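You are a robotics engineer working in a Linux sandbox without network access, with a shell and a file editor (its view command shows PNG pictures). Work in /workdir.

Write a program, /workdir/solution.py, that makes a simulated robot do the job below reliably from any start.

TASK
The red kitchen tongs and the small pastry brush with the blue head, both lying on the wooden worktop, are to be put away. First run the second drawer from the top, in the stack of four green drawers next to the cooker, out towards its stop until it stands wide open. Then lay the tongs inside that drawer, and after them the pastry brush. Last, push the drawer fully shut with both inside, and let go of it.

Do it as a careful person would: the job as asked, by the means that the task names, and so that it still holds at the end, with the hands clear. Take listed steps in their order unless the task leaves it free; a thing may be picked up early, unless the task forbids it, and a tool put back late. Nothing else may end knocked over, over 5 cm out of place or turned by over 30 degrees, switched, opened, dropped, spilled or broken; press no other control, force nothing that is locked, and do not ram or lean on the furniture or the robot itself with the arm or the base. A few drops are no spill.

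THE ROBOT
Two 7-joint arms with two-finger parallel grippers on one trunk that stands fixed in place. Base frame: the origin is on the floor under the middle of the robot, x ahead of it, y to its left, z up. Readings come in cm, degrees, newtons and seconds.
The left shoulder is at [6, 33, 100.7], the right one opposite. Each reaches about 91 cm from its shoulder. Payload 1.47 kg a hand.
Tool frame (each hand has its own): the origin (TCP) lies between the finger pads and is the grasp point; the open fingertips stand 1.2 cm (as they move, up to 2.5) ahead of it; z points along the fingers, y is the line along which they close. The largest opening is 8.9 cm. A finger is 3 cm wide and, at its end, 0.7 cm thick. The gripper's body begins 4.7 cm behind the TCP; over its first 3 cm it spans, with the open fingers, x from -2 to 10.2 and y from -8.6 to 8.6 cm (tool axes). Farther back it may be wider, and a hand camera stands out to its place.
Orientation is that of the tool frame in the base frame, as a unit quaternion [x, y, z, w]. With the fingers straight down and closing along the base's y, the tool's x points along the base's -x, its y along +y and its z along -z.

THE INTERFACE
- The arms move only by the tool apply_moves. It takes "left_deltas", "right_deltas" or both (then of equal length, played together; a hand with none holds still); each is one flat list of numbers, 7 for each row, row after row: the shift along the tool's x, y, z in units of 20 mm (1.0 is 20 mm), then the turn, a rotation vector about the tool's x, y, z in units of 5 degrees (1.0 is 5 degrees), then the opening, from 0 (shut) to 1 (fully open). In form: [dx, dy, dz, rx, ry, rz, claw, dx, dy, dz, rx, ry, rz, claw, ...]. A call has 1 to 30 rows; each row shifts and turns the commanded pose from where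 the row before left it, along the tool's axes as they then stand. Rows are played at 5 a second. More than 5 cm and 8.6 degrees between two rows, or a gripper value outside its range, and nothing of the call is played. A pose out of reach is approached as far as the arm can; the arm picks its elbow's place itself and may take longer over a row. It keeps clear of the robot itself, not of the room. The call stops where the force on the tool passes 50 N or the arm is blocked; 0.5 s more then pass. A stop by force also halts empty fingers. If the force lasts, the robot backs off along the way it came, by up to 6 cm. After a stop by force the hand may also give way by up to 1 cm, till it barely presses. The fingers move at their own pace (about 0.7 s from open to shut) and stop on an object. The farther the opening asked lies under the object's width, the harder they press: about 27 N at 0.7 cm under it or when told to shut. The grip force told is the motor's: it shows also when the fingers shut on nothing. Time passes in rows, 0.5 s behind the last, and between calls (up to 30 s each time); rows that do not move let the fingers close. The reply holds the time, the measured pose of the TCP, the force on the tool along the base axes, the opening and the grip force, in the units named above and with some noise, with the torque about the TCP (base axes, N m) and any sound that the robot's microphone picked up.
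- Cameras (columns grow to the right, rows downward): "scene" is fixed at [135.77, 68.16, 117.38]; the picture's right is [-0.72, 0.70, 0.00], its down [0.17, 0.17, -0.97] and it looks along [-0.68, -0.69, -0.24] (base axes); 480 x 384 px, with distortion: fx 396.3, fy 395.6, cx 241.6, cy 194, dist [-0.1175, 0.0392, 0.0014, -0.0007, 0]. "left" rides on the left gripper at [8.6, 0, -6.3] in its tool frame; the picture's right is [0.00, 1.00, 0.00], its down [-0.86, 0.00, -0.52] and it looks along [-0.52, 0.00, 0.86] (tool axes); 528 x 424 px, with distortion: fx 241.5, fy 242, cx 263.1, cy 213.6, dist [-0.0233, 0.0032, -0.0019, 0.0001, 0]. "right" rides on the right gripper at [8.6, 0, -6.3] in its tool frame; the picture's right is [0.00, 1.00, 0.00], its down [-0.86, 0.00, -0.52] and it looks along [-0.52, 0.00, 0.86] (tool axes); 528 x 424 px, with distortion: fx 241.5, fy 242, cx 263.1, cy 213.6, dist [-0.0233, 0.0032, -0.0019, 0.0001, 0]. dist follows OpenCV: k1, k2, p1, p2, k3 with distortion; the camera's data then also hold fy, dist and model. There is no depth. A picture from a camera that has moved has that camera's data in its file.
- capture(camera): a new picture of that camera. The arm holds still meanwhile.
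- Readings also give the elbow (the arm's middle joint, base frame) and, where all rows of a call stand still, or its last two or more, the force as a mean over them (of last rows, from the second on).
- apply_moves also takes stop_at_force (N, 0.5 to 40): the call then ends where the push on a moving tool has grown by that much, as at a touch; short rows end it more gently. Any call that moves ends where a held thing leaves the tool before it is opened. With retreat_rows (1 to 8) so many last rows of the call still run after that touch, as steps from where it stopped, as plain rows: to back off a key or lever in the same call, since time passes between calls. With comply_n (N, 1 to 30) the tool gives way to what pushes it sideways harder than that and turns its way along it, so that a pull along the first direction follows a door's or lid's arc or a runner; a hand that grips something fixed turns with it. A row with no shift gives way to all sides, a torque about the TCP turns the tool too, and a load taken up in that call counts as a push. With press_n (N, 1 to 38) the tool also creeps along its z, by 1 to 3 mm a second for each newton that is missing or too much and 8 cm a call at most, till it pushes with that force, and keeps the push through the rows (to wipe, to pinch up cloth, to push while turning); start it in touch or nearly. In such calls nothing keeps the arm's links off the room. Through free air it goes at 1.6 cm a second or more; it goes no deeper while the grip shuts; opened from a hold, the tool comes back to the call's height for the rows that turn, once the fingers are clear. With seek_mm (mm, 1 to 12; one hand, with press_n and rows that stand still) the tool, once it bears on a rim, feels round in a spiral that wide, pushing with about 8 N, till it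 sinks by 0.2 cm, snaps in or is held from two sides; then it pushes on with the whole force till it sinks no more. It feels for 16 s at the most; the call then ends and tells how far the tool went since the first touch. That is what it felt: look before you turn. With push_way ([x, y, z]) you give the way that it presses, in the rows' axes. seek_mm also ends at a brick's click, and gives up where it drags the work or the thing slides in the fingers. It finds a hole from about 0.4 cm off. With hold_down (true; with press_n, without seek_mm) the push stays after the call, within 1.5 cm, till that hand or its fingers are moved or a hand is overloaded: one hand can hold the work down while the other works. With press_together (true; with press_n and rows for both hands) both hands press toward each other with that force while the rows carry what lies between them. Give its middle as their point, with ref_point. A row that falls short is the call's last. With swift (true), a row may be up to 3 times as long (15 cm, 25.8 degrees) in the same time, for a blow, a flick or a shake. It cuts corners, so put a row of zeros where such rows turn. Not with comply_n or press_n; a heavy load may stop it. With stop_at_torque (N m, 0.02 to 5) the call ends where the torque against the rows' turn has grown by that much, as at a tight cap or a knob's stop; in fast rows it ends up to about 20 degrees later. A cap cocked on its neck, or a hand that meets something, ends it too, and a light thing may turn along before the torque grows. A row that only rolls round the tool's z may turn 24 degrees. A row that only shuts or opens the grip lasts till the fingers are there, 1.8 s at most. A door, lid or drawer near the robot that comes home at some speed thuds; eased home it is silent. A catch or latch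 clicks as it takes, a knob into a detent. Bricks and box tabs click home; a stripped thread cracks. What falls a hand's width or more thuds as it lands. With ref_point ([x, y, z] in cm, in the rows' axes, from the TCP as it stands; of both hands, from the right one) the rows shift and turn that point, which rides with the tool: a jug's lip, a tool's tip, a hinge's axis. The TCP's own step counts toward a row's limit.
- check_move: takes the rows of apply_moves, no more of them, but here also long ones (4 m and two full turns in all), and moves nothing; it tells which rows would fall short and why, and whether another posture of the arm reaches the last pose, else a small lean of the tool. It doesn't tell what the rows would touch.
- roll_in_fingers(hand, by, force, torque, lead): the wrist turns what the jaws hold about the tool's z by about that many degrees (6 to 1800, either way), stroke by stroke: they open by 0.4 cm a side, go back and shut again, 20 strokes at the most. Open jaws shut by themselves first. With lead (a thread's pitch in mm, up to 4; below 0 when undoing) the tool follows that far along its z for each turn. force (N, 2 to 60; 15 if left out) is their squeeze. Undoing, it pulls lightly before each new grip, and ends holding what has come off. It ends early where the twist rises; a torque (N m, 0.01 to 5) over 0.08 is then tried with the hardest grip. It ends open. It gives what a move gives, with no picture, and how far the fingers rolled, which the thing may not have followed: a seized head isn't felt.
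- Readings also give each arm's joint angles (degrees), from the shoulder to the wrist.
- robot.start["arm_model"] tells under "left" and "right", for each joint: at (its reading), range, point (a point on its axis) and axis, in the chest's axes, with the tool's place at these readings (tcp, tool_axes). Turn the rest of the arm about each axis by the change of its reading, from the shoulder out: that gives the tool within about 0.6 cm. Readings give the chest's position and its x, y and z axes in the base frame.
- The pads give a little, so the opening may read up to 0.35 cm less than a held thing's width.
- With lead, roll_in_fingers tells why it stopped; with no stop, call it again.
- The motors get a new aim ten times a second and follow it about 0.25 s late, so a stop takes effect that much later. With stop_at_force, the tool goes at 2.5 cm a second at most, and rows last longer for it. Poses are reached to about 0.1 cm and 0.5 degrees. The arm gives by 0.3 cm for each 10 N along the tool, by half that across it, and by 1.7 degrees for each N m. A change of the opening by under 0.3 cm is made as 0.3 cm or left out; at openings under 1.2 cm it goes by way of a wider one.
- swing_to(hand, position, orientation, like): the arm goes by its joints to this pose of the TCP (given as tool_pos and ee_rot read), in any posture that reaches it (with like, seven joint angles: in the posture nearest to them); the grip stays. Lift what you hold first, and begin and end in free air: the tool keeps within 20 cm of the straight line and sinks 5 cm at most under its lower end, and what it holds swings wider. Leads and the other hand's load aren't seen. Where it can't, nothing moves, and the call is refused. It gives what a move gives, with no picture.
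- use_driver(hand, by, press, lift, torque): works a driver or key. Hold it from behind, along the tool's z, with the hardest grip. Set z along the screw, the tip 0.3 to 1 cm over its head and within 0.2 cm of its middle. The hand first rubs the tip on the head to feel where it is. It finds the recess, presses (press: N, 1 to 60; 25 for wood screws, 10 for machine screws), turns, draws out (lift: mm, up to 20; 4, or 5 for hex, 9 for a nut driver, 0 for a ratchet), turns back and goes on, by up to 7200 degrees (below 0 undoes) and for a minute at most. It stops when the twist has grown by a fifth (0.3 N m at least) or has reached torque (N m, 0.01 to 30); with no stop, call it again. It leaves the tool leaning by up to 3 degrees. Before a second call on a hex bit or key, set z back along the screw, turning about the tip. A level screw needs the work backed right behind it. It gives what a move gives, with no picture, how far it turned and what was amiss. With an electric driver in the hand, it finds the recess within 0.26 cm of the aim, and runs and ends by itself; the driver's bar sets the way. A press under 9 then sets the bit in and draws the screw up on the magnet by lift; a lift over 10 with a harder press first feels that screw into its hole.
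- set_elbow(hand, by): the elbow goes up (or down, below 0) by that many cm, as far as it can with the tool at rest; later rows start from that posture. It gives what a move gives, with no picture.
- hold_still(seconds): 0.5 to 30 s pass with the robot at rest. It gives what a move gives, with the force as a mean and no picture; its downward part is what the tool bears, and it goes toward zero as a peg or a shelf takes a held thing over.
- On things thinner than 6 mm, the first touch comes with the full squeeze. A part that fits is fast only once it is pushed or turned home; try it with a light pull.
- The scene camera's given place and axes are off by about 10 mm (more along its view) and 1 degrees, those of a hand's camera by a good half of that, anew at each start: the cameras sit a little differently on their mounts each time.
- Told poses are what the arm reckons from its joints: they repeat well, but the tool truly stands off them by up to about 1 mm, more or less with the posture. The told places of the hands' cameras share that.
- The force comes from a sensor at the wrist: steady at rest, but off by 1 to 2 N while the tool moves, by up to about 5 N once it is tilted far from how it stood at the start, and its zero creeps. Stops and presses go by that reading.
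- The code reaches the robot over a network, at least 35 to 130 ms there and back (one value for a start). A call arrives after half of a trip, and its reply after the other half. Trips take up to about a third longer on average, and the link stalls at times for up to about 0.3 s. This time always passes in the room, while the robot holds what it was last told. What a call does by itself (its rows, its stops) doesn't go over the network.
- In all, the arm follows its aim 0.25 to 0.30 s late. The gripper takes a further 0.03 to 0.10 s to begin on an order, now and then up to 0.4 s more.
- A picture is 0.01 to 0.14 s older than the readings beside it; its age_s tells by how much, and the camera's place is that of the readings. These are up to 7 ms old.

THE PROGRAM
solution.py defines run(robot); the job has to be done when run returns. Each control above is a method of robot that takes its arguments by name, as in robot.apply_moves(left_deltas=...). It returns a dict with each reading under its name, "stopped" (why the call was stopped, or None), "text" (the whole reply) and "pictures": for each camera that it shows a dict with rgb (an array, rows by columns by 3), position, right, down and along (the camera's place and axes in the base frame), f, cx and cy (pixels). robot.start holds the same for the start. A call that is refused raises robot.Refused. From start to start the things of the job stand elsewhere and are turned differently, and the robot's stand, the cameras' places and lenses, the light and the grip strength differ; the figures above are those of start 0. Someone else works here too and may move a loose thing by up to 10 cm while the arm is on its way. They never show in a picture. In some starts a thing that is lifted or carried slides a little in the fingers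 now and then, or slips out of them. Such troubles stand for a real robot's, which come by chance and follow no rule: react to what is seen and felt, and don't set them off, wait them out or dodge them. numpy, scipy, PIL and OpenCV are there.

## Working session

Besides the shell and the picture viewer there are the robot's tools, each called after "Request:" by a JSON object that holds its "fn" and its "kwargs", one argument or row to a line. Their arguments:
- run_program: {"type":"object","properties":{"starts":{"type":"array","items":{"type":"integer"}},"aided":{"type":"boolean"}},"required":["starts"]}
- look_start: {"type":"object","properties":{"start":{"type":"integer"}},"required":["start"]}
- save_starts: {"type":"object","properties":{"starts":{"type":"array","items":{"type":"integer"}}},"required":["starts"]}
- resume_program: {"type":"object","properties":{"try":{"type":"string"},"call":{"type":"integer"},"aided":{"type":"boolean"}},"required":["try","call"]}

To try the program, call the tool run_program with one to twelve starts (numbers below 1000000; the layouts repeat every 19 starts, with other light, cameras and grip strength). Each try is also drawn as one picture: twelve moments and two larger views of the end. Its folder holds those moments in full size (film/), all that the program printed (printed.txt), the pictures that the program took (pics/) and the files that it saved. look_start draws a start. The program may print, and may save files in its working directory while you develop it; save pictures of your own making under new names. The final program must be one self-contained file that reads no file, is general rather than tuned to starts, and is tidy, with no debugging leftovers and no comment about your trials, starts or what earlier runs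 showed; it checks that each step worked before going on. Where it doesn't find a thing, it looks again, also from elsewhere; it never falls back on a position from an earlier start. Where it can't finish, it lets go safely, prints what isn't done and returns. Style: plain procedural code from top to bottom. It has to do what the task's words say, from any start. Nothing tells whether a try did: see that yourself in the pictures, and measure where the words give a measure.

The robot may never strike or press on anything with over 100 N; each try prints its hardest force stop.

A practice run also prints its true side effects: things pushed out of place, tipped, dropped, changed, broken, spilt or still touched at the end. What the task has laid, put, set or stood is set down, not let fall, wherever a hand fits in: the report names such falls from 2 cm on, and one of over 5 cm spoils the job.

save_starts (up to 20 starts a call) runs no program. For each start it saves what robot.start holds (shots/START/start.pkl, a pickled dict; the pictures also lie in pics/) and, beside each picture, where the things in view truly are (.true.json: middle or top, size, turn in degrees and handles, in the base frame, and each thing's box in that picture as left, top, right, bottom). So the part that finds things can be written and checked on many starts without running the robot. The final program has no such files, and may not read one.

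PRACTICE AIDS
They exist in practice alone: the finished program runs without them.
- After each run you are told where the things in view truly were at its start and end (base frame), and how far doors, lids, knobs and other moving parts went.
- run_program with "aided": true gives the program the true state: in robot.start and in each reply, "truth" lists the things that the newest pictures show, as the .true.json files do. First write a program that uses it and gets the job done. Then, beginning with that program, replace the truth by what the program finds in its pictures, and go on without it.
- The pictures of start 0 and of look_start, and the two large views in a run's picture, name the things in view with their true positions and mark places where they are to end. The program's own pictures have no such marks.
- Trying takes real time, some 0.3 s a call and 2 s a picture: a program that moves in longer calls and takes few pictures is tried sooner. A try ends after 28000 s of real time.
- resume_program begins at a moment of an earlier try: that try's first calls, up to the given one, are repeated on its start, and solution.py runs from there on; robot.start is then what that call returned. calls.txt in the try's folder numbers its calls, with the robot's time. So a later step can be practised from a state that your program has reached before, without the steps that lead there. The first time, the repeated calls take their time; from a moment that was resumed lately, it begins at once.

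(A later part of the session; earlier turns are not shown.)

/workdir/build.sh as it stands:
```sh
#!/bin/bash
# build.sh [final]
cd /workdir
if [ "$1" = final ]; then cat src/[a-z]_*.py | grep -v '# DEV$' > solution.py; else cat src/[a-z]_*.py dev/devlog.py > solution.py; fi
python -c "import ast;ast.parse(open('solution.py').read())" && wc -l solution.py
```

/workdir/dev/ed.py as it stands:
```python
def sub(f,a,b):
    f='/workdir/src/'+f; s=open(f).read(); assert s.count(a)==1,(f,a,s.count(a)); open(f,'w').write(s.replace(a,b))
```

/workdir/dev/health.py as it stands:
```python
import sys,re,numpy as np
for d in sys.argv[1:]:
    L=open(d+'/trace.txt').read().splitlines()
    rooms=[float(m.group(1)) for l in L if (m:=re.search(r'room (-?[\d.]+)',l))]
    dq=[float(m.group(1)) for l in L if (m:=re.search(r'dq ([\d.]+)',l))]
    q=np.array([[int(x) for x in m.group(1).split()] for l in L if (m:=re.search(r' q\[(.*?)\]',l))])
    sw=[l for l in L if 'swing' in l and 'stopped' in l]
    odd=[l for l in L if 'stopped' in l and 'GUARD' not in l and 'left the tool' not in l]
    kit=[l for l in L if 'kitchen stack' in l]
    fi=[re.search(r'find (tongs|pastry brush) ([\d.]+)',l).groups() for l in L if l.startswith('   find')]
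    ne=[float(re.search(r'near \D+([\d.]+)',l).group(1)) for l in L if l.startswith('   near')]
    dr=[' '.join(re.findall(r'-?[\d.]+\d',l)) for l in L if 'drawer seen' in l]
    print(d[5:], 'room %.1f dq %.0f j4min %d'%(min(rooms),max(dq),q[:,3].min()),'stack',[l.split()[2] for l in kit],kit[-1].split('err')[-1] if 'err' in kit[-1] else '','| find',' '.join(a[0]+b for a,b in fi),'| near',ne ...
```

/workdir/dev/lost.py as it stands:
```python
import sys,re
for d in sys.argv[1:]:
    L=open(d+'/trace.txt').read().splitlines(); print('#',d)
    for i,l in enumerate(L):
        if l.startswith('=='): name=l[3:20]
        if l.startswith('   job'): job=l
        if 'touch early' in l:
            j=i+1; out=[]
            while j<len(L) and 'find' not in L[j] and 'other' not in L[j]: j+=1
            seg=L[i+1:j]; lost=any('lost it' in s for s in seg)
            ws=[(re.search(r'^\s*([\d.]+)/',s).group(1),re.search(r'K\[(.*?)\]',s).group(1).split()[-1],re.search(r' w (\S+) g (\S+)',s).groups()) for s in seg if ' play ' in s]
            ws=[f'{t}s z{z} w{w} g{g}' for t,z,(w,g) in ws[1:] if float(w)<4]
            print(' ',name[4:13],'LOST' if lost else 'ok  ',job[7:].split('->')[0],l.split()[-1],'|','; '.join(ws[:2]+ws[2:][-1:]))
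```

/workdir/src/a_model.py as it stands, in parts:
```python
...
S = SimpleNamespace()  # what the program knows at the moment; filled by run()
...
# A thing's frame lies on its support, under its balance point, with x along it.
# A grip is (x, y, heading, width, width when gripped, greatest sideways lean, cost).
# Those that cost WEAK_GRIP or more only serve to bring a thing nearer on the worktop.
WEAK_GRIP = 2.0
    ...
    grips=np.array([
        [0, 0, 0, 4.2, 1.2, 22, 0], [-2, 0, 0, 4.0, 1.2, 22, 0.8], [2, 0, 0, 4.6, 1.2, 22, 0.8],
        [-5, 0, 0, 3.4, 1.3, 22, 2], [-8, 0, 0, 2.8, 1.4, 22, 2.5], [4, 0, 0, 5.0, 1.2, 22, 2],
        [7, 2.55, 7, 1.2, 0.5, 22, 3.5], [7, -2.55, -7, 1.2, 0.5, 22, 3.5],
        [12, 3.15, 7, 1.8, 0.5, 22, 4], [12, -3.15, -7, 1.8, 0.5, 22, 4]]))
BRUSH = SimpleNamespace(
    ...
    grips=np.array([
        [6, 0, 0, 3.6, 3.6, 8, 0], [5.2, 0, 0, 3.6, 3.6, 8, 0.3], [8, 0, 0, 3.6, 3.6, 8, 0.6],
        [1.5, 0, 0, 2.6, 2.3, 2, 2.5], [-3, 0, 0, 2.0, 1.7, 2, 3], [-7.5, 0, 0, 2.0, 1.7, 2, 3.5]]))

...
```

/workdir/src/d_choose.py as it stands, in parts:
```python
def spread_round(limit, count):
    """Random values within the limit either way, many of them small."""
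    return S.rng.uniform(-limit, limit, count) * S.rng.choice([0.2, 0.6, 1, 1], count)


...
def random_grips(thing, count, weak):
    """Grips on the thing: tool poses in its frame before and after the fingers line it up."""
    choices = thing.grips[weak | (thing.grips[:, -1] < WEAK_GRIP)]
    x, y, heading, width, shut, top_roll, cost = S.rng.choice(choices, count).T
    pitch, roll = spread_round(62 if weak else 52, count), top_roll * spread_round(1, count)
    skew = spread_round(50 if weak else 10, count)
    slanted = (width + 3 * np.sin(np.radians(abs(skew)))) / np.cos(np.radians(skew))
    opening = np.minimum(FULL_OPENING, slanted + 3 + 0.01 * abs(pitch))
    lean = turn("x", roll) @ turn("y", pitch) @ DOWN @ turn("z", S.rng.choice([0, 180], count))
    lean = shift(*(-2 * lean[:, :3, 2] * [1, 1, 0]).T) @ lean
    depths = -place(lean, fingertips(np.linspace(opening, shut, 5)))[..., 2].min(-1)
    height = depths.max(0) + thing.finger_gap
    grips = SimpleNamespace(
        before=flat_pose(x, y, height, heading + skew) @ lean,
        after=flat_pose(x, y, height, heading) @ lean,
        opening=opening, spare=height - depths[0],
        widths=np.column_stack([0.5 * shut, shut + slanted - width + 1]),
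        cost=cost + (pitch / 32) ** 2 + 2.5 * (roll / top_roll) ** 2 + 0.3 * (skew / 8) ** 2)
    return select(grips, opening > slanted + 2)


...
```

```bash
cd /workdir && cat src/e_move.py src/f_job.py
```

```text
# ---------------------------------------------------------------- moving

class Failure(Exception):
    """A step that could not be done."""


def tool_of(hand):
    return make_pose(S.now[hand + "_tool_pos"], Rotation.from_quat(S.now[hand + "_ee_rot"]).as_matrix())


def joints_of(hand):
    return np.radians(S.now[hand + "_joint angles"])


def force_on(hand):
    return np.array(S.now[hand + "_contact_force"], float)


def width_of(hand):
    return S.now[hand + "_grip_width"]


def play(hand, rows, **options):
    """Play rows of one hand; False if they were stopped."""
    claw = S.opening[hand] / FULL_OPENING
    for first in range(0, len(rows), 30):
        deltas = [float(value) for row in rows[first:first + 30] for value in (*row, claw)]
        S.now = S.robot.apply_moves(**{hand + "_deltas": deltas}, **options)
        trace(hand, "play")  # DEV
        if S.now["stopped"]:
            return False
    return True


def move(hand, goals, guard=12.0, step=2.5):
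    """Go straight through the poses, but stop at a push of guard newtons; False if stopped."""
    rows, pose = [], S.aim[hand]
    for goal in goals:
        cm, degrees = apart(pose, goal)
        count = int(max(cm / step, degrees / 4)) + 1
        for following in [between(pose, goal, part / count) for part in range(1, count + 1)]:
            row = inverse(pose) @ following
            spin = Rotation.from_matrix(row[:3, :3]).as_rotvec(degrees=True)
            rows.append([*row[:3, 3] / 2, *spin / 5])
            pose = following
    finished = play(hand, rows, stop_at_force=guard)
    S.aim[hand] = pose if finished else tool_of(hand)
    return finished


def set_opening(hand, opening):
    if opening != S.opening[hand]:
        S.opening[hand] = opening
        play(hand, [np.zeros(6)])


def swing(hand, joints):
    """Go by the joints to a posture close by; False if stopped."""
    pose = forward(S.arms[hand], joints[None])[0][0]
    try:
        S.now = S.robot.swing_to(
            hand=hand, position=pose[:3, 3].tolist(), like=np.degrees(joints).tolist(),
            orientation=Rotation.from_matrix(pose[:3, :3]).as_quat().tolist())
    except S.robot.Refused as refusal:
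        print("   refused:", refusal)  # DEV
        return move(hand, [pose])
    trace(hand, "swing", joints)  # DEV
    S.aim[hand] = tool_of(hand) if S.now["stopped"] else pose
    return not S.now["stopped"]


def travel(hand, goal):
    """Bring an empty hand through free air to a posture, with the other arm out of the way."""
    if S.busy == other(hand):
        rest(other(hand))
    S.busy = hand
    for _ in range(4):
        corners = free_path(hand, joints_of(hand), goal, width_of(hand))
        if corners is None:
            move(hand, [S.aim[hand] @ shift(z=-4)])
            continue
        stops = [a + (b - a) * part for a, b in zip(corners, corners[1:])
                 for part in np.linspace(0, 1, int(abs(b - a)[:6].max() / 0.7) + 2)[1:]]
        if all(swing(hand, joints) for joints in stops) and abs(joints_of(hand) - goal).max() < 0.3:
            return
    raise Failure(f"the {hand} arm found no free way")


def rest(hand):
    if hand not in S.rests:
        way = plan_rest(hand)
        S.rests[hand] = way.track[0] if way else joints_of(hand)
    travel(hand, S.rests[hand])
    set_opening(hand, FULL_OPENING)
    S.parked[hand], S.busy = all_balls(hand, joints_of(hand)), None


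def take_view(camera, picture=None):
    picture = picture or S.robot.capture(camera=camera)["pictures"][camera]
    view = make_view(camera, picture)
    if camera in HANDS and S.doubt[camera] > 0.09 and len(S.views[camera]) < 10:
        calibrate(view, picture["rgb"])
    return view


def look_at(point, side, nearest, hands=HANDS):
    """A view of the point from a hand's camera."""
    way = plan_look(hands, point, side, nearest) or plan_look(HANDS, point, side, nearest + 25)
    if way is None:
        raise Failure("no camera can be brought to look there")
    travel(way.hand, way.track[0])
    set_opening(way.hand, FULL_OPENING)
    S.looks[way.hand].append(way.route[0])
    return take_view(way.hand)


# ---------------------------------------------------------------- the job

def begin(robot):
    S.robot, S.now, S.rng = robot, robot.start, np.random.default_rng(1)
    S.arms = {hand: make_arm(robot.start, hand) for hand in HANDS}
    S.aim = {hand: tool_of(hand) for hand in HANDS}
    S.parked = {hand: all_balls(hand, joints_of(hand)) for hand in HANDS}
    S.opening = dict.fromkeys(HANDS, FULL_OPENING)
    S.doubt = dict.fromkeys(HANDS, 0.5)  # about how the cameras sit, in cm or degrees
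    S.mount = {camera: np.zeros(6) for camera in ("scene", *HANDS)}
    S.views, S.pairs, S.looks = ({hand: [] for hand in HANDS} for _ in range(3))
    S.rests, S.busy = {}, None
    S.vague = 8.0  # how far the furniture may stand from where it is thought to be
    S.opened = 0.0
    TONGS.pose = BRUSH.pose = None


def find_kitchen():
    """Find the kitchen roughly from afar, then exactly from the handles of the drawers."""
    views = [take_view(camera, picture) for camera, picture in S.robot.start["pictures"].items()]
    S.kitchen = spot_kitchen(views)[0]
    report_kitchen("start")  # DEV
    for hand in HANDS:
        rest(hand)
    views += [take_view(camera) for camera in ("scene", *HANDS)]
    close = []
    for _ in range(9):
        if not close:
            S.kitchen = spot_kitchen(views)[0]
            report_kitchen("rough")  # DEV
        stack = place(S.kitchen, [[0, 0, 60]])[0]
        view = look_at(stack, [1, 0, 1], 32 if close else 45, [S.busy] if close else HANDS)
        views.append(view)
        pose, score = spot_stack(close + [view], S.kitchen)
        if score > 0.85:
            close.append(view)
            S.kitchen, S.vague = pose, 2.0
        report_kitchen(f"stack {score:.2f} doubt {S.doubt[view.camera]:.2f}")  # DEV
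        if len(close) >= 5 or (len(close) >= 3 and S.doubt[view.camera] < 0.15):
            break
    if len(close) < 2:
        raise Failure("the stack of green drawers was not found")
    S.vague = 0.0
    for thing in (TONGS, BRUSH):
        thing.pose, score = spot_thing(views[:6], thing)
        report_thing(thing, thing.pose, score, "guess")  # DEV


def see_drawer():
    """Look how far the drawer stands open, from elsewhere if the view at hand doesn't tell."""
    for attempt in range(4):
        handle = place(S.kitchen, [[S.opened, 0, HANDLE_Z]])[0]
        view = look_at(handle, [1, 0, 2], 25 + 8 * attempt) if attempt else take_view(S.busy)
        opened, score = spot_drawer([view])
        print(f"   drawer seen at {opened:.1f} score {score:.2f}, felt {S.opened:.1f}")  # DEV
        if score > 0.6 or (score > 0.35 and abs(opened - S.opened) < 0.7):
            S.opened = max(opened, 0.0)
            return
    raise Failure("the drawer's handle was not found")


def holds(hand, widths):
    return widths[0] < width_of(hand) < widths[1]


def slide(hand, first, last, end, unloaded):
    """Move the gripped handle from the first tool pose to the last, giving way to the sides.

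    Where that is an end of the drawer's travel, go on slowly until the end is felt.
    """
    out, start = S.kitchen[:3, 0], S.opened
    sense, give = np.sign(end - start), np.zeros(3)
    beyond = end + sense * (1.5 if end in (0, DRAWER_TRAVEL) else 0)
    reached, stops = start, 0
    while sense * (beyond - reached) > 0.1 and stops < 2:
        left = sense * (end - reached)
        if left < 2.5:
            goal, guard, step = beyond, 14, 0.2
        elif reached < 2.5:  # the drawer's catch is still to be overcome
            goal, guard, step = 3.0, 38, 0.5
        else:
            goal, guard, step = reached + sense * min(8, left - 2), 25, 2.5
        if stops and left > 0.8:
            guard, step = 38, 0.2
        pose = shift(*give) @ between(first, last, (goal - start) / (end - start))
        finished = move(hand, [pose], guard, step)
        if not holds(hand, BAR_WIDTHS):
            return
        S.opened = start + (tool_of(hand) - first)[:3, 3] @ out
        reached, stops = (goal, 0) if finished else (S.opened, stops + 1)
        push = force_on(hand) - unloaded
        give += GIVE * (push - out * (push @ out))


def work_drawer(ends):
    """Take the handle, move the drawer to the first of the ends within reach, and let go."""
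    for end in ends:
        way = plan_slide(S.opened, end)
        if way:
            break
    else:
        return
    hand, route = way.hand, way.route
    travel(hand, way.track[0])
    set_opening(hand, HANDLE_OPENING)
    if move(hand, [route[1]], 6, 0.4):
        unloaded = force_on(hand)
        set_opening(hand, 0.0)
        if holds(hand, BAR_WIDTHS):
            slide(hand, route[1], route[-2], end, unloaded)
        move(hand, [shift(*GIVE * (force_on(hand) - unloaded)) @ S.aim[hand]], 20)
        set_opening(hand, HANDLE_OPENING)
    move(hand, [S.aim[hand] @ shift(z=-5)])
    see_drawer()


def open_drawer():
    widest = free_travel()
    for slack in (1.5, 3, 5, 7):
        ends = widest - np.arange(0, 7, 1.5)
        work_drawer([end for end in ends if end > S.opened + 1])
        if S.opened > max(widest - slack, 0.7 * DRAWER_TRAVEL):
            return
    raise Failure("the drawer did not come out far enough")


def shut_drawer():
    TONGS.pose = BRUSH.pose = None
    for _ in range(5):
        work_drawer([0, 0.5 * S.opened, 0.8 * S.opened])
        if S.opened < 0.5:
            return
    raise Failure("the drawer did not go fully home")


def note_other(view, thing):
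    """Keep track of the other thing as well, so as to stay clear of it."""
    pose, score = spot_thing([view], other_thing(thing))
    if score > 0.75:
        other_thing(thing).pose = pose
        report_thing(other_thing(thing), pose, score, "other")  # DEV


def find_thing(thing):
    """Look where the thing was last seen, and then all over the worktop and the drawer."""
    spots = list(place(S.kitchen, [[-22, 12, 87], [20, 0, 60], [-25, -15, 87], [-22, 40, 87]] * 2))
    likely = thing.pose
    for _ in range(12):
        spot = spots.pop(0) if likely is None else likely[:3, 3]
        view = look_at(spot, UP, 42 if likely is None else 28)
        note_other(view, thing)
        pose, score = spot_thing([view], thing)
        report_thing(thing, pose, score, "find")  # DEV
        if score > 0.6 and np.linalg.norm(pose[:3, 3] - spot) < 13:
            thing.pose = pose
            return
        fresh = score > 0.3 and (likely is None or apart(pose, likely)[0] > 5)
        likely = pose if fresh else None
        if not spots:
            break
    raise Failure(f"the {thing.name} could not be found")


def lies_as_planned(job, thing):
    """Look again from where the hand is; correct the thing's pose and tell if the plan holds."""
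    views = [take_view(job.hand)]
    pose, score = refine(views, thing.marks, thing.pose[None], 0.5, 2)
    rival, rival_score = spot_thing(views, thing)
    report_thing(thing, pose, score, "near")  # DEV
    report_thing(thing, rival, rival_score, "rival")  # DEV
    if rival_score > score + 0.15 or score < 0.3:
        thing.pose = rival if rival_score > 0.3 else thing.pose
        return False
    thing.pose = pose
    cm, degrees = apart(job.source @ job.before, pose @ job.before)
    return cm < 2.0 and degrees < 7


def pick_up(job, thing):
    """Go down on the thing, feel its support and grip it; False if that did not work."""
    hand = job.hand
    travel(hand, job.track[0])
    set_opening(hand, job.opening)
    if not lies_as_planned(job, thing):
        return False
    if move(hand, [shift(z=4) @ thing.pose @ job.before], 8) and lies_as_planned(job, thing):
        grasp = thing.pose @ job.before
        if move(hand, [shift(z=3.5) @ grasp, shift(z=1) @ grasp], 5, 0.5):
            move(hand, [shift(z=-job.spare - 0.9) @ grasp], 4, 0.15)
        early = S.aim[hand][2, 3] + job.spare - grasp[2, 3]
        print(f"   touch early by {early:.2f}")  # DEV
        if early < 1.6:
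            move(hand, [shift(z=job.spare) @ S.aim[hand]], 20)
            set_opening(hand, 0.0)
            ridden_up = (tool_of(hand) - S.aim[hand])[2, 3] > 0.4
            if holds(hand, job.widths) and not ridden_up:
                return True
            set_opening(hand, job.opening)
    back_off(hand)
    return False


def back_off(hand):
    move(hand, [shift(z=4) @ S.aim[hand], hover_over(S.aim[hand])], 15)


def set_down(hand, goal):
    """Lower the load until its support bears it; tell how far above the goal that was."""
    if move(hand, [shift(z=1.5) @ goal], 7):
        move(hand, [shift(z=-4.5) @ goal], 5, 0.15)
    return S.aim[hand][2, 3] - goal[2, 3]


def carry(job, thing):
    """Take the gripped thing to its target and let go; if that is blocked, back (then False)."""
    hand, route, taken_at = job.hand, job.route, S.aim[job.hand]
    lifted = shift(z=route[0, 2, 3] - taken_at[2, 3]) @ taken_at
    move(hand, [lifted], 15)
    arrived = holds(hand, job.widths) and move(hand, route[1:-1])
    if arrived and holds(hand, job.widths):
        arrived = set_down(hand, route[-1]) < 2.0
    lost = not holds(hand, job.widths)
    if lost:
        print("   lost it")  # DEV
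        last = S.aim[hand] @ inverse(job.after)
        level = WORKTOP_Z if on_worktop(last[None, :3, 3], 0)[0] else DRAWER_FLOOR_Z
        thing.pose = flat_pose(*last[:2, 3], level, heading_of(last))
    elif arrived:
        thing.pose = job.target
    else:
        passed = apart(route, S.aim[hand])[0].argmin()
        move(hand, [*route[passed - 1:0:-1], lifted] if passed else [lifted], 20)
        set_down(hand, taken_at)
    set_opening(hand, job.opening)
    back_off(hand)
    return arrived or lost


def lies_in_drawer(thing):
    return not on_top(thing.pose) and in_drawer(place(thing.pose, thing.outline), -1.0).all()


def put_away(thing):
    for _ in range(14):
        find_thing(thing)
        if lies_in_drawer(thing):
            return
        job = plan_job(thing)
        if job is None:
            continue
        report_job(job)  # DEV
        if pick_up(job, thing) and not carry(job, thing):
            see_drawer()
            find_thing(other_thing(thing))
    raise Failure(f"the {thing.name} could not be laid in the drawer")


def let_go():
    """Leave whatever is held on its support and bring the working arm to rest."""
    hand = S.busy
    if hand is None:
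        return
    if S.opening[hand] == 0:
        move(hand, [shift(z=-35) @ S.aim[hand]], 5)
        set_opening(hand, HANDLE_OPENING)
        move(hand, [S.aim[hand] @ shift(z=-5)])
    rest(hand)


def run(robot):
    steps = [("find the drawers", find_kitchen),
             ("open the second drawer", open_drawer),
             ("lay the tongs in it", lambda: put_away(TONGS)),
             ("lay the pastry brush in it", lambda: put_away(BRUSH)),
             ("push the drawer shut", shut_drawer)]
    begin(robot)
    dev_begin()  # DEV
    while steps:
        print("==", steps[0][0], S.now["time_s"])  # DEV
        try:
            steps[0][1]()
        except (Failure, robot.Refused) as trouble:
            print(f"Stopped: {trouble}. Not done:", ", ".join(name for name, _ in steps))
            break
        steps.pop(0)
    try:
        let_go()
    except (Failure, robot.Refused) as trouble:
        print(f"The arm stays where it is: {trouble}.")
    if not steps:
        print("The tongs and the pastry brush are in the drawer, and the drawer is shut.")
```

```bash
cd /workdir && cat dev/exp2.py; cat dev/devlog.py; for s in 8 12; do echo "=== $s"; grep -n -i -B8 -A6 "50 N\|passed\|force.*5[0-9]" runs/014_start$s/trace.txt | cut -c1-260 | head -70; done
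```

```text
real_run, real_grips, real_places = run, random_grips, drawer_places
def run(robot):
    global random_grips, drawer_places, awkwardness
    begin(robot); dev_begin(); S.robot.capture(camera="scene")
    v = (inverse(S.K) @ shift(*S.true["pastry brush"]["centre"]))[:2, 3]
    if abs(v - [-19, 26]).max() < 2 or abs(v - [-12, 32]).max() < 2 or abs(v - [-18, 34]).max() < 2:
        def drawer_places(thing, raised=0.0):
            if thing is TONGS: return real_places(thing)
            p, c = real_places(thing, 3.8)
            part = (-5, 0, 6)[int(abs(v[0])) % 3]
            ok = box_distance(place(p, [[part, 0, -3]]), TONGS.pose, TONGS.boxes)[:, 0] == 0
            ok &= abs(np.sin(np.radians(heading_of(p) - heading_of(TONGS.pose)))) > 0.6
            return p[ok], c[ok] * 0
        return real_run(robot)
    find_kitchen()
    def random_grips(thing, count, weak):
        g = real_grips(thing, count * 3, True)
        sk = apart(g.before, g.after)[1]; tilt = np.degrees(np.arccos(-g.after[:, 2, 2])); x = g.after[:, 0, 3] + 2 * g.after[:, 0, 2]
        return select(g, (sk > S.want[1]) & (tilt > S.want[2]) & (abs(x - S.want[0]) < 0.8))
    awkwardness = lambda poses: np.where(poses.ndim == 2, 5.0, np.zeros(poses.shape[:-2]))
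    for thing, wants in ((BRUSH, [(-7.5, 40, 52), (-3, 44, 30), (1.5, 35, 55), (8, 25, 55)]), (TONGS, [(12, 40, 50), (7, 35, 55), (-8, 30, 52), (-5, 25, 45)])):
        for S.want in wants:
            find_thing(thing)
            job = plan_carry(thing, *worktop_places(thing), weak=True)
            if job is None: builtins.print("none", S.want); continue
            report_job(job)
            ok = pick_up(job, thing); w = width_of(job.hand)
            done = ok and carry(job, thing)
            S.robot.capture(camera=job.hand); t = S.true[thing.name]
            p = flat_pose(*t["handles"][0][:2], 87, t["yaw"]) @ shift(1.75) if thing is TONGS else flat_pose(*t["centre"][:2], 87, t["yaw"])
            builtins.print(S.want, ok, done, w, job.widths.round(1), fmt(inverse(job.target) @ p), t["tilt"])


# ---- development logging (not part of the final program)
np.set_printoptions(precision=1, suppress=True, linewidth=200)
import time, builtins
def print(*a, **k):
    with open("trace.txt", "a") as f: builtins.print(*a, file=f)
    t = " ".join(map(str, a))
    if t.startswith(("Stopped", "The ", "   lost", "   refused")): builtins.print(t)
def dev_begin():
    S.t0 = time.time()
    S.K = None; S.true = {}
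    real = S.robot.capture
    def note(reply):
        for t in reply.get("truth", []) or []:
            S.true[t["name"]] = t
            if t["name"].startswith("second left") and S.K is None:
                n = np.array(t["axis"], float); n /= np.linalg.norm(n)
                h = np.array(t["handles"][0]) - n * t["now"]
                S.K = flat_pose(h[0], h[1], 0, np.degrees(np.arctan2(n[1], n[0])))
        return reply
    note(S.robot.start)
    class Wrap:
        def __init__(s, r): s.r = r
        def __getattr__(s, k): return getattr(s.r, k)
        def capture(s, **kw): return note(s.r.capture(**kw))
    S.robot = Wrap(S.robot)
def fmt(p): return "[%.1f %.1f %.1f] %.1f" % (*p[:3, 3], heading_of(p))
def trace(hand, what, joints=None):
    k = inverse(S.kitchen) @ tool_of(hand)
    dq = "" if joints is None else " dq %.1f" % np.degrees(abs(joints - joints_of(hand)).max())
    print(f"      {S.now['time_s']:6.1f}/{time.time()-S.t0:.0f}/{time.process_time():.0f} {hand[0]} {what}{dq} K{k[:3,3]} q{np.degrees(joints_of(hand)).round().astype(int)} F{S.kitchen[:3,:3].T @ force_on(hand)} w {width_of(hand)} g {S.now[hand+'_grasp_force']}",
          "room %.1f" % arm_room(hand, joints_of(hand)[None], S.opened)[1][0], (S.now["stopped"] or "").replace("the force on the tool changed by as much as was asked; the commanded pose now lies on the row's line, as far along as the tool got", "GUARD"), *[l for l in S.now["text"].splitlines() if "sound" in l.lower() or "short" in l.lower()])
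def report_kitchen(tag):
    print("   kitchen", tag, fmt(S.kitchen), "" if S.K is None else "err " + fmt(inverse(S.K) @ S.kitchen))
def report_thing(thing, pose, score, tag):
    t = S.true.get(thing.name); e = ""
    if t and pose is not None:
        p = flat_pose(*t["handles"][0][:2], pose[2, 3], t["yaw"]) @ shift(1.75) if thing is TONGS else flat_pose(*t["centre"][:2], pose[2, 3], t["yaw"])
        e = "err " + fmt(inverse(p) @ pose)
    print(f"   {tag} {thing.name} {score:.2f}", "none" if pose is None else fmt(pose) + " K" + fmt(inverse(S.kitchen) @ pose), e, {h: round(float(S.doubt[h]), 2) for h in HANDS})
def report_job(j):
    g = j.after
    print(f"   job {j.hand} cost {j.cost:.1f} at {g[0,3]+2*g[0,2]:.0f},{g[1,3]+2*g[1,2]:.0f} tilt {np.degrees(np.arccos(-g[2,2])):.0f} roll {np.degrees(np.arcsin(g[2,1])):.0f} skew {apart(j.before, j.after)[1]:.0f} open {j.opening:.1f} spare {j.spare:.2f} ->", fmt(inverse(S.kitchen) @ j.target))
=== 8
56-        84.6/154/13 r play K[-9.6 29.1 94. ] q[-23  16  36 107 -38  78 129] F[-0.3 -0.3  0.3] w 8.76 g 0.1 room 20.9 
57-   near pastry brush 1.11 [56.0 -39.0 87.0] -57.9 K[-13.0 30.6 87.0] 167.1 err [-0.1 -0.0 0.0] 0.1 {'left': 0.48, 'right': 0.08}
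58-   rival pastry brush 1.11 [56.0 -39.0 87.0] -57.9 K[-13.0 30.5 87.0] 167.0 err [-0.1 -0.0 0.0] 0.1 {'left': 0.48, 'right': 0.08}
59-        87.1/159/13 r play K[-9.5 29.  90.9] q[-22  18  35 109 -40  75 132] F[ 0.1 -0.4  0.4] w 8.76 g 0.1 room 20.2 
60-        91.2/166/13 r play K[-9.6 29.  88.9] q[-21  20  34 110 -41  73 134] F[-0.2 -0.6  0.5] w 8.76 g 0.2 room 18.3 stopped in row 18 (right hand): GUARD
61-   touch early by 0.08
62-        92.3/168/13 r play K[-9.5 29.1 90. ] q[-22  19  34 110 -40  74 133] F[-0.2 -0.1  0. ] w 8.76 g 0.2 room 19.3 
63-        93.7/171/13 r play K[-9.6 29.  90.4] q[-21  18  35 110 -40  74 133] F[0.4 0.6 7.2] w 2.05 g 28.2 room 19.6 
64:        94.8/173/13 r play K[-9.5 28.9 90.8] q[-21  18  35 110 -40  75 132] F[-0.1 -0.4  1. ] w 0.0 g 22.9 room 20.0 stopped in row 1 (right hand): the force on the tool passed its limit at 50 N (the readings are from after the stop); the commanded pose is 
65-   lost it
66-        96.2/176/13 r play K[-9.5 28.9 90.8] q[-21  18  35 110 -40  75 132] F[-0.  -0.4  0.5] w 8.84 g 0.0 room 20.0 
67-       101.3/184/13 r play K[ -7.5  25.9 100.7] q[-17  15  36  96 -35  89 127] F[ 0.5 -0.8  0.2] w 8.84 g 0.0 room 20.9 
68-       104.5/191/13 r swing dq 0.7 K[ -9.3  29.4 100.2] q[-22  17  22  89  -5  92  15] F[ 0.1 -0.6  0.2] w 8.84 g 0.0 room 14.6 
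69-       107.5/196/13 r swing dq 2.1 K[-14.4  30.2 105.2] q[-30  19  12  82  24  95 -98] F[ 0.3 -0.6  0.6] w 8.84 g 0.0 room 7.5 
70-   find pastry brush 1.02 [56.2 -39.5 87.0] -73.6 K[-13.4 30.8 87.0] 151.4 err [0.2 -0.1 0.0] 0.4 {'left': 0.48, 'right': 0.08}
=== 12
60-   rival pastry brush 1.19 [72.4 -51.8 87.0] -47.8 K[-33.7 27.8 87.0] 177.2 err [-0.2 -0.1 0.0] 0.2 {'left': 0.48, 'right': 0.11}
61-        94.6/158/11 r play K[-30.   27.   93.9] q[-13  41  15  69 -41  76 102] F[-0.1 -0.3  0.3] w 8.69 g 0.1 room 17.5 
62-   near pastry brush 1.20 [72.6 -51.9 87.0] -47.7 K[-33.9 27.8 87.0] 177.3 err [0.0 -0.1 0.0] 0.3 {'left': 0.48, 'right': 0.11}
63-   rival pastry brush 1.20 [72.5 -51.9 87.0] -47.7 K[-33.9 27.8 87.0] 177.4 err [-0.0 -0.1 0.0] 0.3 {'left': 0.48, 'right': 0.11}
64-        97.1/162/11 r play K[-30.2  26.9  90.9] q[-13  42  14  71 -42  73 104] F[ 0.4 -0.1  0. ] w 8.69 g 0.1 room 17.3 
65-       101.4/167/11 r play K[-30.2  26.9  88.9] q[-13  43  14  72 -42  71 105] F[0.8 0.6 1.9] w 8.72 g 0.3 room 16.8 stopped in row 19 (right hand): GUARD
66-   touch early by 0.07
67-       102.5/169/11 r play K[-30.2  27.   89.9] q[-13  42  14  72 -42  72 105] F[ 0.1 -0.2 -0.2] w 8.69 g 0.1 room 17.3 
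68:       104.1/172/11 r play K[-30.2  26.8  90.8] q[-13  42  14  72 -42  71 104] F[ 1.8 -0.8  2.1] w 0.0 g 18.8 room 17.4 stopped in row 1 (right hand): the force on the tool passed its limit at 50 N (the readings are from after the stop); the commanded pose 
69-       105.5/174/11 r play K[-30.3  26.9  90.6] q[-13  42  13  73 -42  71 104] F[ 0.1 -0.1 -0.4] w 8.87 g 0.1 room 17.4 
70-       110.5/181/11 r play K[-27.8  24.4 100.6] q[ -8  39  13  61 -39  85  99] F[0.4 0.1 0.3] w 8.87 g 0.0 room 14.3 
71-       112.9/185/12 r swing dq 0.6 K[-33.3  24.4 105.5] q[-17  28  12  76 -30  56  31] F[0.4 0.5 0. ] w 8.87 g 0.1 room 12.0 
72-   find pastry brush 1.14 [72.6 -52.4 87.0] -62.1 K[-34.2 28.2 87.0] 163.0 err [0.1 -0.1 0.0] -0.1 {'left': 0.48, 'right': 0.11}
73-   job right cost 15.2 at 2,0 tilt 56 roll 1 skew 37 open 8.9 spare 0.68 -> [-28.4 28.9 87.0] 161.3
74-       115.5/190/13 r swing dq 0.4 K[-37.3  29.  106.4] q[-25  23  16  89 -58  39  57] F[ 0.2 -0.2  0.1] w 8.87 g 0.2 room 14.9 
```

```bash
cd /workdir && python dev/lost.py runs/014_* | cut -c1-220; python dev/health.py runs/014_* | cut -c1-220
```

```text
# runs/014_start12
014_start12 room 3.8 dq 10 j4min 58 stack ['1.43', '1.39', '1.37', '1.38', '1.31']  [0.0 0.1 0.0] -0.1 | find p1.12 p1.12 p1.14 p1.12 t0.97 t0.92 t0.93 t0.98 | near [1.13, 1.17, 1.19, 1.2, 1.16, 0.99, 1.0, 0.83, 0.62, 0.
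014_start18 room 2.0 dq 8 j4min 51 stack ['1.35', '1.38', '1.44']  [-0.0 -0.0 0.0] -0.0 | find t0.93 t0.92 p1.14 p0.96 | near [0.92, 0.85, 1.15, 1.19] | dr ['45.6 0.76 45.4', '0.1 0.76 -0.0']  
014_start3 room 8.2 dq 7 j4min 42 stack ['1.26', '1.30', '1.31', '1.33', '1.34']  [-0.0 -0.1 0.0] -0.1 | find t0.90 t0.88 t0.83 p1.07 p0.91 | near [0.9, 0.08, 0.87, 0.75, 0.92, 0.91] | dr ['44.8 0.66 45.5', '-0.4 0.63 -0
014_start8 room 7.5 dq 11 j4min 51 stack ['1.36', '1.32', '1.31', '1.34', '1.34']  [0.1 -0.1 0.0] 0.0 | find p1.11 p1.03 p1.02 p1.06 t0.93 t0.90 t0.95 t0.90 | near [1.1, 1.16, 1.09, 1.11, 1.09, 0.94, 0.95, 0.79, 0.58, 0.
014_start9 room 5.5 dq 6 j4min 47 stack ['1.32', '1.28', '1.31', '1.33', '1.34']  [-0.2 0.1 0.0] 0.5 | find t0.84 t0.85 p1.08 p0.89 | near [0.91, 0.84, 1.08, 1.08] | dr ['46.1 0.59 45.5', '0.6 0.62 0.3', '0.3 0.62 0.4'] Traceback (most recent call last):
  File "/workdir/dev/lost.py", line 13, in <module>
    print(' ',name[4:13],'LOST' if lost else 'ok  ',job[7:].split('->')[0],l.split()[-1],'|','; '.join(ws[:2]+ws[2:][-1:]))
              ^^^^
NameError: name 'name' is not defined
```

```bash
cd /workdir && cat > /tmp/e.py <<'EOF'
exec(open('/workdir/dev/ed.py').read())
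sub('a_model.py', '''# A grip is (x, y, heading, width, width when gripped, greatest sideways lean, cost).
# Those that cost WEAK_GRIP or more only serve to bring a thing nearer on the worktop.''',
'''# A grip is (x, y, heading, width, width when gripped, greatest sideways lean, greatest
# skew, cost).  Those that cost WEAK_GRIP or more only bring a thing nearer on the worktop.''')
sub('a_model.py', '''        [0, 0, 0, 4.2, 1.2, 22, 0], [-2, 0, 0, 4.0, 1.2, 22, 0.8], [2, 0, 0, 4.6, 1.2, 22, 0.8],
        [-5, 0, 0, 3.4, 1.3, 22, 2], [-8, 0, 0, 2.8, 1.4, 22, 2.5], [4, 0, 0, 5.0, 1.2, 22, 2],
        [7, 2.55, 7, 1.2, 0.5, 22, 3.5], [7, -2.55, -7, 1.2, 0.5, 22, 3.5],
        [12, 3.15, 7, 1.8, 0.5, 22, 4], [12, -3.15, -7, 1.8, 0.5, 22, 4]]))''',
'''        [0, 0, 0, 4.2, 1.2, 22, 20, 0], [-2, 0, 0, 4.0, 1.2, 22, 20, 0.8],
        [2, 0, 0, 4.6, 1.2, 22, 20, 0.8], [4, 0, 0, 5.0, 1.2, 22, 20, 2],
        [-5, 0, 0, 3.4, 1.3, 22, 20, 2], [-8, 0, 0, 2.8, 1.4, 22, 25, 2.5],
        [7, 2.55, 7, 1.2, 0.5, 22, 30, 3.5], [7, -2.55, -7, 1.2, 0.5, 22, 30, 3.5],
        [12, 3.15, 7, 1.8, 0.5, 22, 50, 4], [12, -3.15, -7, 1.8, 0.5, 22, 50, 4]]))''')
sub('a_model.py', '''        [6, 0, 0, 3.6, 3.6, 8, 0], [5.2, 0, 0, 3.6, 3.6, 8, 0.3], [8, 0, 0, 3.6, 3.6, 8, 0.6],
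        [1.5, 0, 0, 2.6, 2.3, 2, 2.5], [-3, 0, 0, 2.0, 1.7, 2, 3], [-7.5, 0, 0, 2.0, 1.7, 2, 3.5]]))''',
'''        [6, 0, 0, 3.6, 3.6, 8, 40, 0], [5.2, 0, 0, 3.6, 3.6, 8, 40, 0.3],
        [8, 0, 0, 3.6, 3.6, 8, 40, 0.6], [1.5, 0, 0, 2.6, 2.3, 2, 35, 2.5],
        [-3, 0, 0, 2.0, 1.7, 2, 25, 3], [-7.5, 0, 0, 2.0, 1.7, 2, 48, 3.5]]))''')
sub('d_choose.py', '''    x, y, heading, width, shut, top_roll, cost = S.rng.choice(choices, count).T''',
'''    x, y, heading, width, shut, top_roll, top_skew, cost = S.rng.choice(choices, count).T''')
sub('d_choose.py', '''    skew = spread_round(50 if weak else 10, count)''', '''    skew = (top_skew if weak else 10) * spread_round(1, count)''')
EOF
python /tmp/e.py && ./build.sh && cat dev/t13.py && nproc
```

```text
1346 solution.py
exec(open('/workdir/dev/t8.py').read().split("V=1")[0]); V=0
for s in map(int,sys.argv[2:]):
    setup(s); S.vague=0; S.opened=free_travel(); base={T.name:T.pose for T in (TONGS,BRUSH)}; rng=np.random.default_rng(s+100*int(sys.argv[1])); out=f'{s:2d}'
    for rep in range(5):
        for T in (TONGS,BRUSH): T.pose=base[T.name]
        for T in (TONGS,BRUSH):
            for _ in range(200):
                a=rng.uniform(0,6.3); d=rng.uniform(5,10); p=shift(d*np.cos(a),d*np.sin(a))@base[T.name]@turn('z',rng.uniform(-35,35))
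                k=inverse(S.kitchen)@p; o=place(k,T.outline)
                if -55<k[0,3]<-3 and k[1,3]>-21 and o[:,0].min()>-58 and gap_to_other(T,p[None])[0]>1 and box_distance(o+[0,0,2],np.eye(4),KITCHEN_BOXES[12:14]).min()>0: T.pose=p; break
        out+=' ||'
        for T in (TONGS,BRUSH):
            k0=inverse(S.kitchen)@T.pose
            for k in range(5):
                j=plan_job(T)
                if j is None: out+=f' NONE({T.name[0]} {k0[0,3]:.0f},{k0[1,3]:.0f},{heading_of(k0):.0f} d{awkwardness(T.pose)*2+63:.0f})'; break
                out+=f' {"W" if j.target[2,3]>80 else "D"}{j.cost:.0f}'
                T.pose=j.target
                if T.pose[2,3]<70: break
    print(out,flush=True)
2
```

```bash
cd /workdir && grep -v " play \| swing " runs/014_start3/trace.txt | cut -c1-200 | tail -32; grep -v " play \| swing " runs/014_start9/trace.txt | cut -c1-200 | tail -12; grep -A30 "push the drawer" runs/014_start9/trace.txt | cut -c1-220
```

```text
   guess pastry brush 0.39 [57.5 -44.3 87.0] 140.9 K[-17.8 33.3 87.0] 6.0 err [0.4 -0.5 0.0] 0.9 {'left': 0.49, 'right': 0.13}
== open the second drawer 29.9
   drawer seen at 44.8 score 0.66, felt 45.5
== lay the tongs in it 81.4
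   find tongs 0.90 [81.1 -41.7 87.0] 137.2 K[-32.5 14.7 87.0] 2.3 err [-0.1 0.0 0.0] 0.2 {'left': 0.47, 'right': 0.13}
   job right cost 1.8 at 0,0 tilt 18 roll -5 skew 1 open 7.4 spare 0.75 -> [17.8 -4.0 59.2] -0.8
   near tongs 0.90 [81.1 -41.7 87.0] 137.0 K[-32.5 14.7 87.0] 2.1 err [-0.1 0.0 0.0] 0.0 {'left': 0.47, 'right': 0.09}
   rival tongs 0.90 [81.1 -41.7 87.0] 137.0 K[-32.6 14.8 87.0] 2.1 err [-0.1 0.1 0.0] -0.0 {'left': 0.47, 'right': 0.09}
   near tongs 0.08 [81.9 -41.2 87.0] 134.7 K[-32.8 13.8 87.0] -0.2 err [5.6 -10.0 0.0] 25.7 {'left': 0.47, 'right': 0.08}
   rival tongs 0.76 [73.9 -49.4 87.0] 109.8 K[-32.9 25.3 87.0] -25.2 err [0.5 0.2 0.0] 0.8 {'left': 0.47, 'right': 0.08}
   other pastry brush 1.03 [57.3 -44.9 87.0] 139.9 K[-18.0 33.8 87.0] 4.9 err [0.2 0.0 0.0] -0.1 {'left': 0.47, 'right': 0.08}
   find tongs 0.88 [74.4 -50.2 87.0] 108.7 K[-33.8 25.4 87.0] -26.3 err [-0.4 -0.0 0.0] -0.3 {'left': 0.47, 'right': 0.08}
   job right cost 2.2 at 0,0 tilt 10 roll -4 skew 2 open 7.4 spare 0.81 -> [17.8 -4.4 59.2] -8.6
   near tongs 0.87 [74.2 -49.8 87.0] 108.9 K[-33.5 25.3 87.0] -26.0 err [-0.1 0.0 0.0] -0.1 {'left': 0.47, 'right': 0.08}
   rival tongs 0.86 [74.2 -49.8 87.0] 108.7 K[-33.5 25.3 87.0] -26.2 err [-0.1 0.0 0.0] -0.3 {'left': 0.47, 'right': 0.08}
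   near tongs 0.75 [74.1 -49.7 87.0] 108.7 K[-33.3 25.3 87.0] -26.2 err [0.1 0.1 0.0] -0.3 {'left': 0.47, 'right': 0.08}
   rival tongs 0.71 [74.4 -50.4 87.0] 109.3 K[-34.0 25.6 87.0] -25.6 err [-0.7 0.1 0.0] 0.3 {'left': 0.47, 'right': 0.08}
   touch early by -0.01
   find tongs 0.83 [59.4 7.1 59.2] 124.9 K[17.3 -4.3 59.2] -10.0 err [-0.3 0.0 0.0] -0.1 {'left': 0.47, 'right': 0.08}
== lay the pastry brush in it 183.0
   find pastry brush 1.07 [57.4 -45.0 87.0] 140.1 K[-18.2 33.8 87.0] 5.1 err [0.1 0.0 0.0] 0.1 {'left': 0.47, 'right': 0.08}
   job right cost 0.4 at 6,0 tilt 1 roll -0 skew 1 open 6.6 spare 0.48 -> [23.1 -4.1 63.0] 27.0
   near pastry brush 0.92 [57.5 -45.1 87.0] 139.5 K[-18.3 33.8 87.0] 4.5 err [-0.1 0.1 0.0] -0.5 {'left': 0.47, 'right': 0.08}
   rival pastry brush 0.92 [57.4 -45.0 87.0] 139.5 K[-18.2 33.8 87.0] 4.6 err [0.1 0.1 0.0] -0.5 {'left': 0.47, 'right': 0.08}
   near pastry brush 0.91 [57.2 -44.9 87.0] 139.7 K[-17.9 33.9 87.0] 4.8 err [0.3 0.1 0.0] -0.3 {'left': 0.47, 'right': 0.08}
   rival pastry brush 0.91 [57.4 -45.0 87.0] 139.7 K[-18.2 33.8 87.0] 4.7 err [0.1 0.1 0.0] -0.3 {'left': 0.47, 'right': 0.08}
   touch early by -0.00
   other tongs 0.77 [59.3 7.2 59.2] 124.5 K[17.5 -4.4 59.2] -10.4 err [-0.1 0.0 0.0] -0.5 {'left': 0.47, 'right': 0.08}
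   find pastry brush 0.91 [55.3 11.0 59.2] 163.1 K[22.9 -4.3 59.2] 28.1 err [0.1 -0.2 0.0] 0.1 {'left': 0.47, 'right': 0.08}
== push the drawer shut 260.8
   drawer seen at -0.4 score 0.63, felt -0.3
The tongs and the pastry brush are in the drawer, and the drawer is shut.
   find pastry brush 1.08 [54.8 -39.3 87.0] 14.2 K[-11.9 31.6 87.0] -121.3 err [0.0 0.1 0.0] 0.2 {'left': 0.44, 'right': 0.07}
   job right cost 1.0 at 6,0 tilt 1 roll -0 skew 1 open 6.7 spare 0.49 -> [25.9 -2.1 63.0] 142.6
   near pastry brush 1.08 [54.4 -39.5 87.0] 13.9 K[-11.7 32.0 87.0] -121.6 err [-0.4 0.0 0.0] -0.1 {'left': 0.44, 'right': 0.07}
   rival pastry brush 1.08 [54.4 -39.5 87.0] 13.9 K[-11.7 32.0 87.0] -121.5 err [-0.4 0.0 0.0] -0.1 {'left': 0.44, 'right': 0.07}
   near pastry brush 1.08 [54.3 -39.5 87.0] 13.9 K[-11.7 32.1 87.0] -121.6 err [-0.5 -0.0 0.0] -0.1 {'left': 0.44, 'right': 0.07}
   rival pastry brush 1.08 [54.3 -39.5 87.0] 13.7 K[-11.7 32.0 87.0] -121.7 err [-0.5 0.0 0.0] -0.3 {'left': 0.44, 'right': 0.07}
   touch early by -0.02
   find pastry brush 0.89 [51.2 10.4 59.2] -79.8 K[25.5 -1.3 59.2] 144.7 err [0.4 -0.3 0.0] 0.2 {'left': 0.44, 'right': 0.07}
== push the drawer shut 255.6
   drawer seen at 0.6 score 0.62, felt 0.3
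   drawer seen at 0.3 score 0.62, felt 0.4
The tongs and the pastry brush are in the drawer, and the drawer is shut.
== push the drawer shut 255.6
       257.9/461/14 r swing dq 1.9 K[ 4.  -2.  99.2] q[ 14  18  11 108 -92  14  23] F[-0.4 -0.5 -0.5] w 8.88 g 0.0 room 20.6 
       260.4/465/14 r swing dq 0.9 K[ -8.1  14.6 121.3] q[ 25  -8  -5 111 -72  46 -18] F[-0.  -0.4 -0.3] w 8.88 g 0.0 room 20.5 
       262.1/467/14 r swing dq 2.4 K[ -8.7  39.2 124.2] q[ 34 -33 -19 115 -51  79 -60] F[-0.  -0.1 -0.4] w 8.88 g 0.0 room 18.3 
       264.6/470/14 r swing dq 1.8 K[  1.   54.8 113.9] q[  46  -58  -35  118  -32  112 -102] F[-0.3  0.1 -0.3] w 8.88 g 0.2 room 13.6 
       266.1/473/15 l swing dq 0.2 K[ 55.1  -6.2 102.9] q[  13  -36  -24  137    4   85 -100] F[ 0.1 -0.6  0. ] w 8.88 g 0.0 room 11.3 
       267.4/475/15 l swing dq 0.2 K[47.  -2.5 97.8] q[ 12 -24 -21 142  28  76 -92] F[-0.2 -0.8  0.3] w 8.88 g 0.0 room 13.8 
       269.0/477/15 l swing dq 1.4 K[47.4  5.6 82.6] q[ 12   0 -27 160  63  70 -88] F[ 0.1 -1.4  1.1] w 8.88 g 0.1 room 10.6 
       270.3/479/15 l swing dq 0.5 K[46.8  1.1 75.2] q[  7  15 -22 157  83  63 -83] F[ 0.3 -1.3  1. ] w 8.88 g 0.1 room 10.1 
       271.6/481/15 l swing dq 0.9 K[50.2 -1.6 66.4] q[  2  31 -16 155 104  56 -78] F[ 0.1 -1.8  1.1] w 8.88 g 0.0 room 9.1 
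       273.1/483/15 l play K[50.2 -1.6 66.4] q[  2  31 -16 155 104  56 -78] F[ 0.1 -1.2  1. ] w 3.07 g 0.1 room 9.2 
       276.4/487/15 l play K[46.9 -0.2 63. ] q[  5  39 -11 150 113  56 -81] F[ 0.3 -1.4  0.9] w 3.07 g 0.0 room 9.5 
       277.7/490/15 l play K[46.5 -0.2 63.2] q[  5  39 -11 150 113  56 -80] F[-3.7 -0.5  8.7] w 1.19 g 24.9 room 9.6 
       281.6/498/15 l play K[39.  -0.1 63.2] q[ 10  39  -5 142 119  50 -73] F[3.5 0.7 8.7] w 1.19 g 25.3 room 11.0 
       285.5/508/15 l play K[31.  -0.1 63.2] q[ 15  42  -1 131 121  43 -65] F[3.3 0.7 5.3] w 1.19 g 24.6 room 11.0 
       289.3/517/15 l play K[23.  -0.  63.2] q[ 19  48   1 118 120  37 -56] F[2.1 0.6 1.6] w 1.19 g 24.4 room 11.2 
       293.2/526/15 l play K[15.   0.  63.3] q[ 23  55   3 102 114  31 -45] F[2.8 0.8 2.7] w 1.19 g 25.0 room 11.3 
       297.1/535/15 l play K[ 7.   0.1 63.3] q[ 27  64   2  84 103  26 -29] F[3.3 0.5 2.7] w 1.19 g 24.4 room 11.4 
       299.4/541/15 l play K[ 2.8  0.1 63.3] q[ 30  70   0  72  95  26 -17] F[ 0.9  0.4 -0.3] w 1.19 g 24.9 room 11.5 
       301.2/545/15 l play K[ 1.2  0.2 63.2] q[ 31  73   0  68  93  25 -14] F[-12.3  -2.3  -5.9] w 1.19 g 24.9 room 10.5 stopped in row 6 (left hand): GUARD
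       303.3/550/15 l play K[ 1.   0.2 63.3] q[ 31  73  -1  67  91  26 -11] F[3.4 1.1 0.8] w 1.19 g 24.7 room 10.3 stopped in row 7 (left hand): GUARD
       304.2/551/15 l play K[ 1.   0.2 63.3] q[ 31  73  -1  67  92  26 -11] F[-0.6  1.  -0.4] w 1.19 g 25.1 room 10.3 
       305.3/553/15 l play K[ 1.1  0.  63.3] q[ 31  73  -1  67  92  26 -12] F[ 0.1 -1.3  0.7] w 3.17 g 0.0 room 10.3 
       308.0/557/15 l play K[ 4.4 -1.3 66.7] q[ 28  62   0  81  94  26 -18] F[ 0.1 -1.7  1. ] w 3.17 g 0.0 room 13.1 
   drawer seen at 0.6 score 0.62, felt 0.3
       310.0/561/15 l swing dq 2.1 K[ 16.9 -10.2  60.9] q[ 27  60  -8  94  92  22 -31] F[ 0.1 -1.6  0.3] w 3.17 g 0.1 room 13.7 
       311.3/563/15 l swing dq 1.3 K[ 11.9 -13.8  62.3] q[ 24  64  -6  83 110  20 -35] F[ 0.3 -1.8  0.7] w 3.17 g 0.1 room 13.0 
       312.5/564/15 l swing dq 0.8 K[ 5.  -0.7 66.3] q[ 33  62  -2  83 118  21 -38] F[ 0.1 -1.8  1. ] w 3.17 g 0.0 room 12.9 
       315.8/569/16 l play K[ 1.4 -0.2 62.9] q[ 34  72  -2  68 113  19 -30] F[ 0.2 -1.9  1.1] w 3.17 g 0.1 room 10.1 
       316.9/571/16 l play K[ 1.2 -0.2 63.3] q[ 34  72  -2  68 114  19 -31] F[-2.4 -2.3  3.5] w 1.19 g 24.3 room 10.0 
       318.5/575/16 l play K[ 1.2 -0.2 63.3] q[ 34  72  -2  68 112  18 -30] F[ 3.5 -1.4  5.3] w 1.19 g 25.0 room 9.9 stopped in row 5 (left hand): GUARD
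```

```bash
cd /workdir && time (seq 0 18 | OMP_NUM_THREADS=1 xargs -P2 -n1 python dev/t13.py 1)
```

```text
 1 || W8 D2 D2 || D4 D2 || D2 D2 || D2 D2 || D5 D1
 0 || W9 D2 D3 || W8 D2 D4 || D4 D2 || D6 D2 || W9 D2 D2
 3 || D3 D2 || D3 D1 || D2 D2 || D6 D1 || D3 D2
 2 || D5 D3 || D4 D3 || D3 W5 D2 || D3 D4 || D4 D4
 4 || D2 D4 || D4 D5 || D2 D4 || D2 D4 || D3 D4
 5 || D2 D2 || D4 D2 || D3 D2 || D2 D2 || D2 D2
 6 || W8 D2 D2 || W8 D2 D2 || D3 D1 || D3 D2 || D5 D2
 8 || D2 D2 || D2 D2 || D3 D2 || D2 D1 || D1 D1
 7 || D2 D4 || D2 W4 D6 || D2 D5 || D2 D7 || D2 W6 D5
 9 || D2 D2 || D4 D2 || D2 D2 || D2 D2 || D3 D2
10 || D4 D1 || W13 D2 D2 || W7 D2 D2 || D2 D2 || D2 D2
11 || D3 W7 D2 || D3 W11 D2 || D4 D3 || D2 NONE(p -22,28,-115 d97) || D4 D6
12 || D3 D3 || D2 D2 || D3 D2 || D3 D2 || D3 D2
13 || D6 D2 || D3 D2 || D4 D2 || D3 D2 || D4 D2
14 || D5 D2 || D3 D2 || W8 D2 D3 || D5 D4 || D3 D2
15 || D5 W21 D3 || D4 W5 D2 || D3 D4 || D7 W3 D4 || D5 W14 D3
16 || D3 D2 || D2 D1 || D5 D1 || D2 D3 || D3 D1
18 || D5 D2 || D2 D2 || D2 D2 || D4 D2 || D2 D2
17 || D5 D2 || D2 D2 || D3 D2 || W16 D3 D2 || D3 D3
real	3m22.673s
user	6m11.086s
sys	0m24.033s
```

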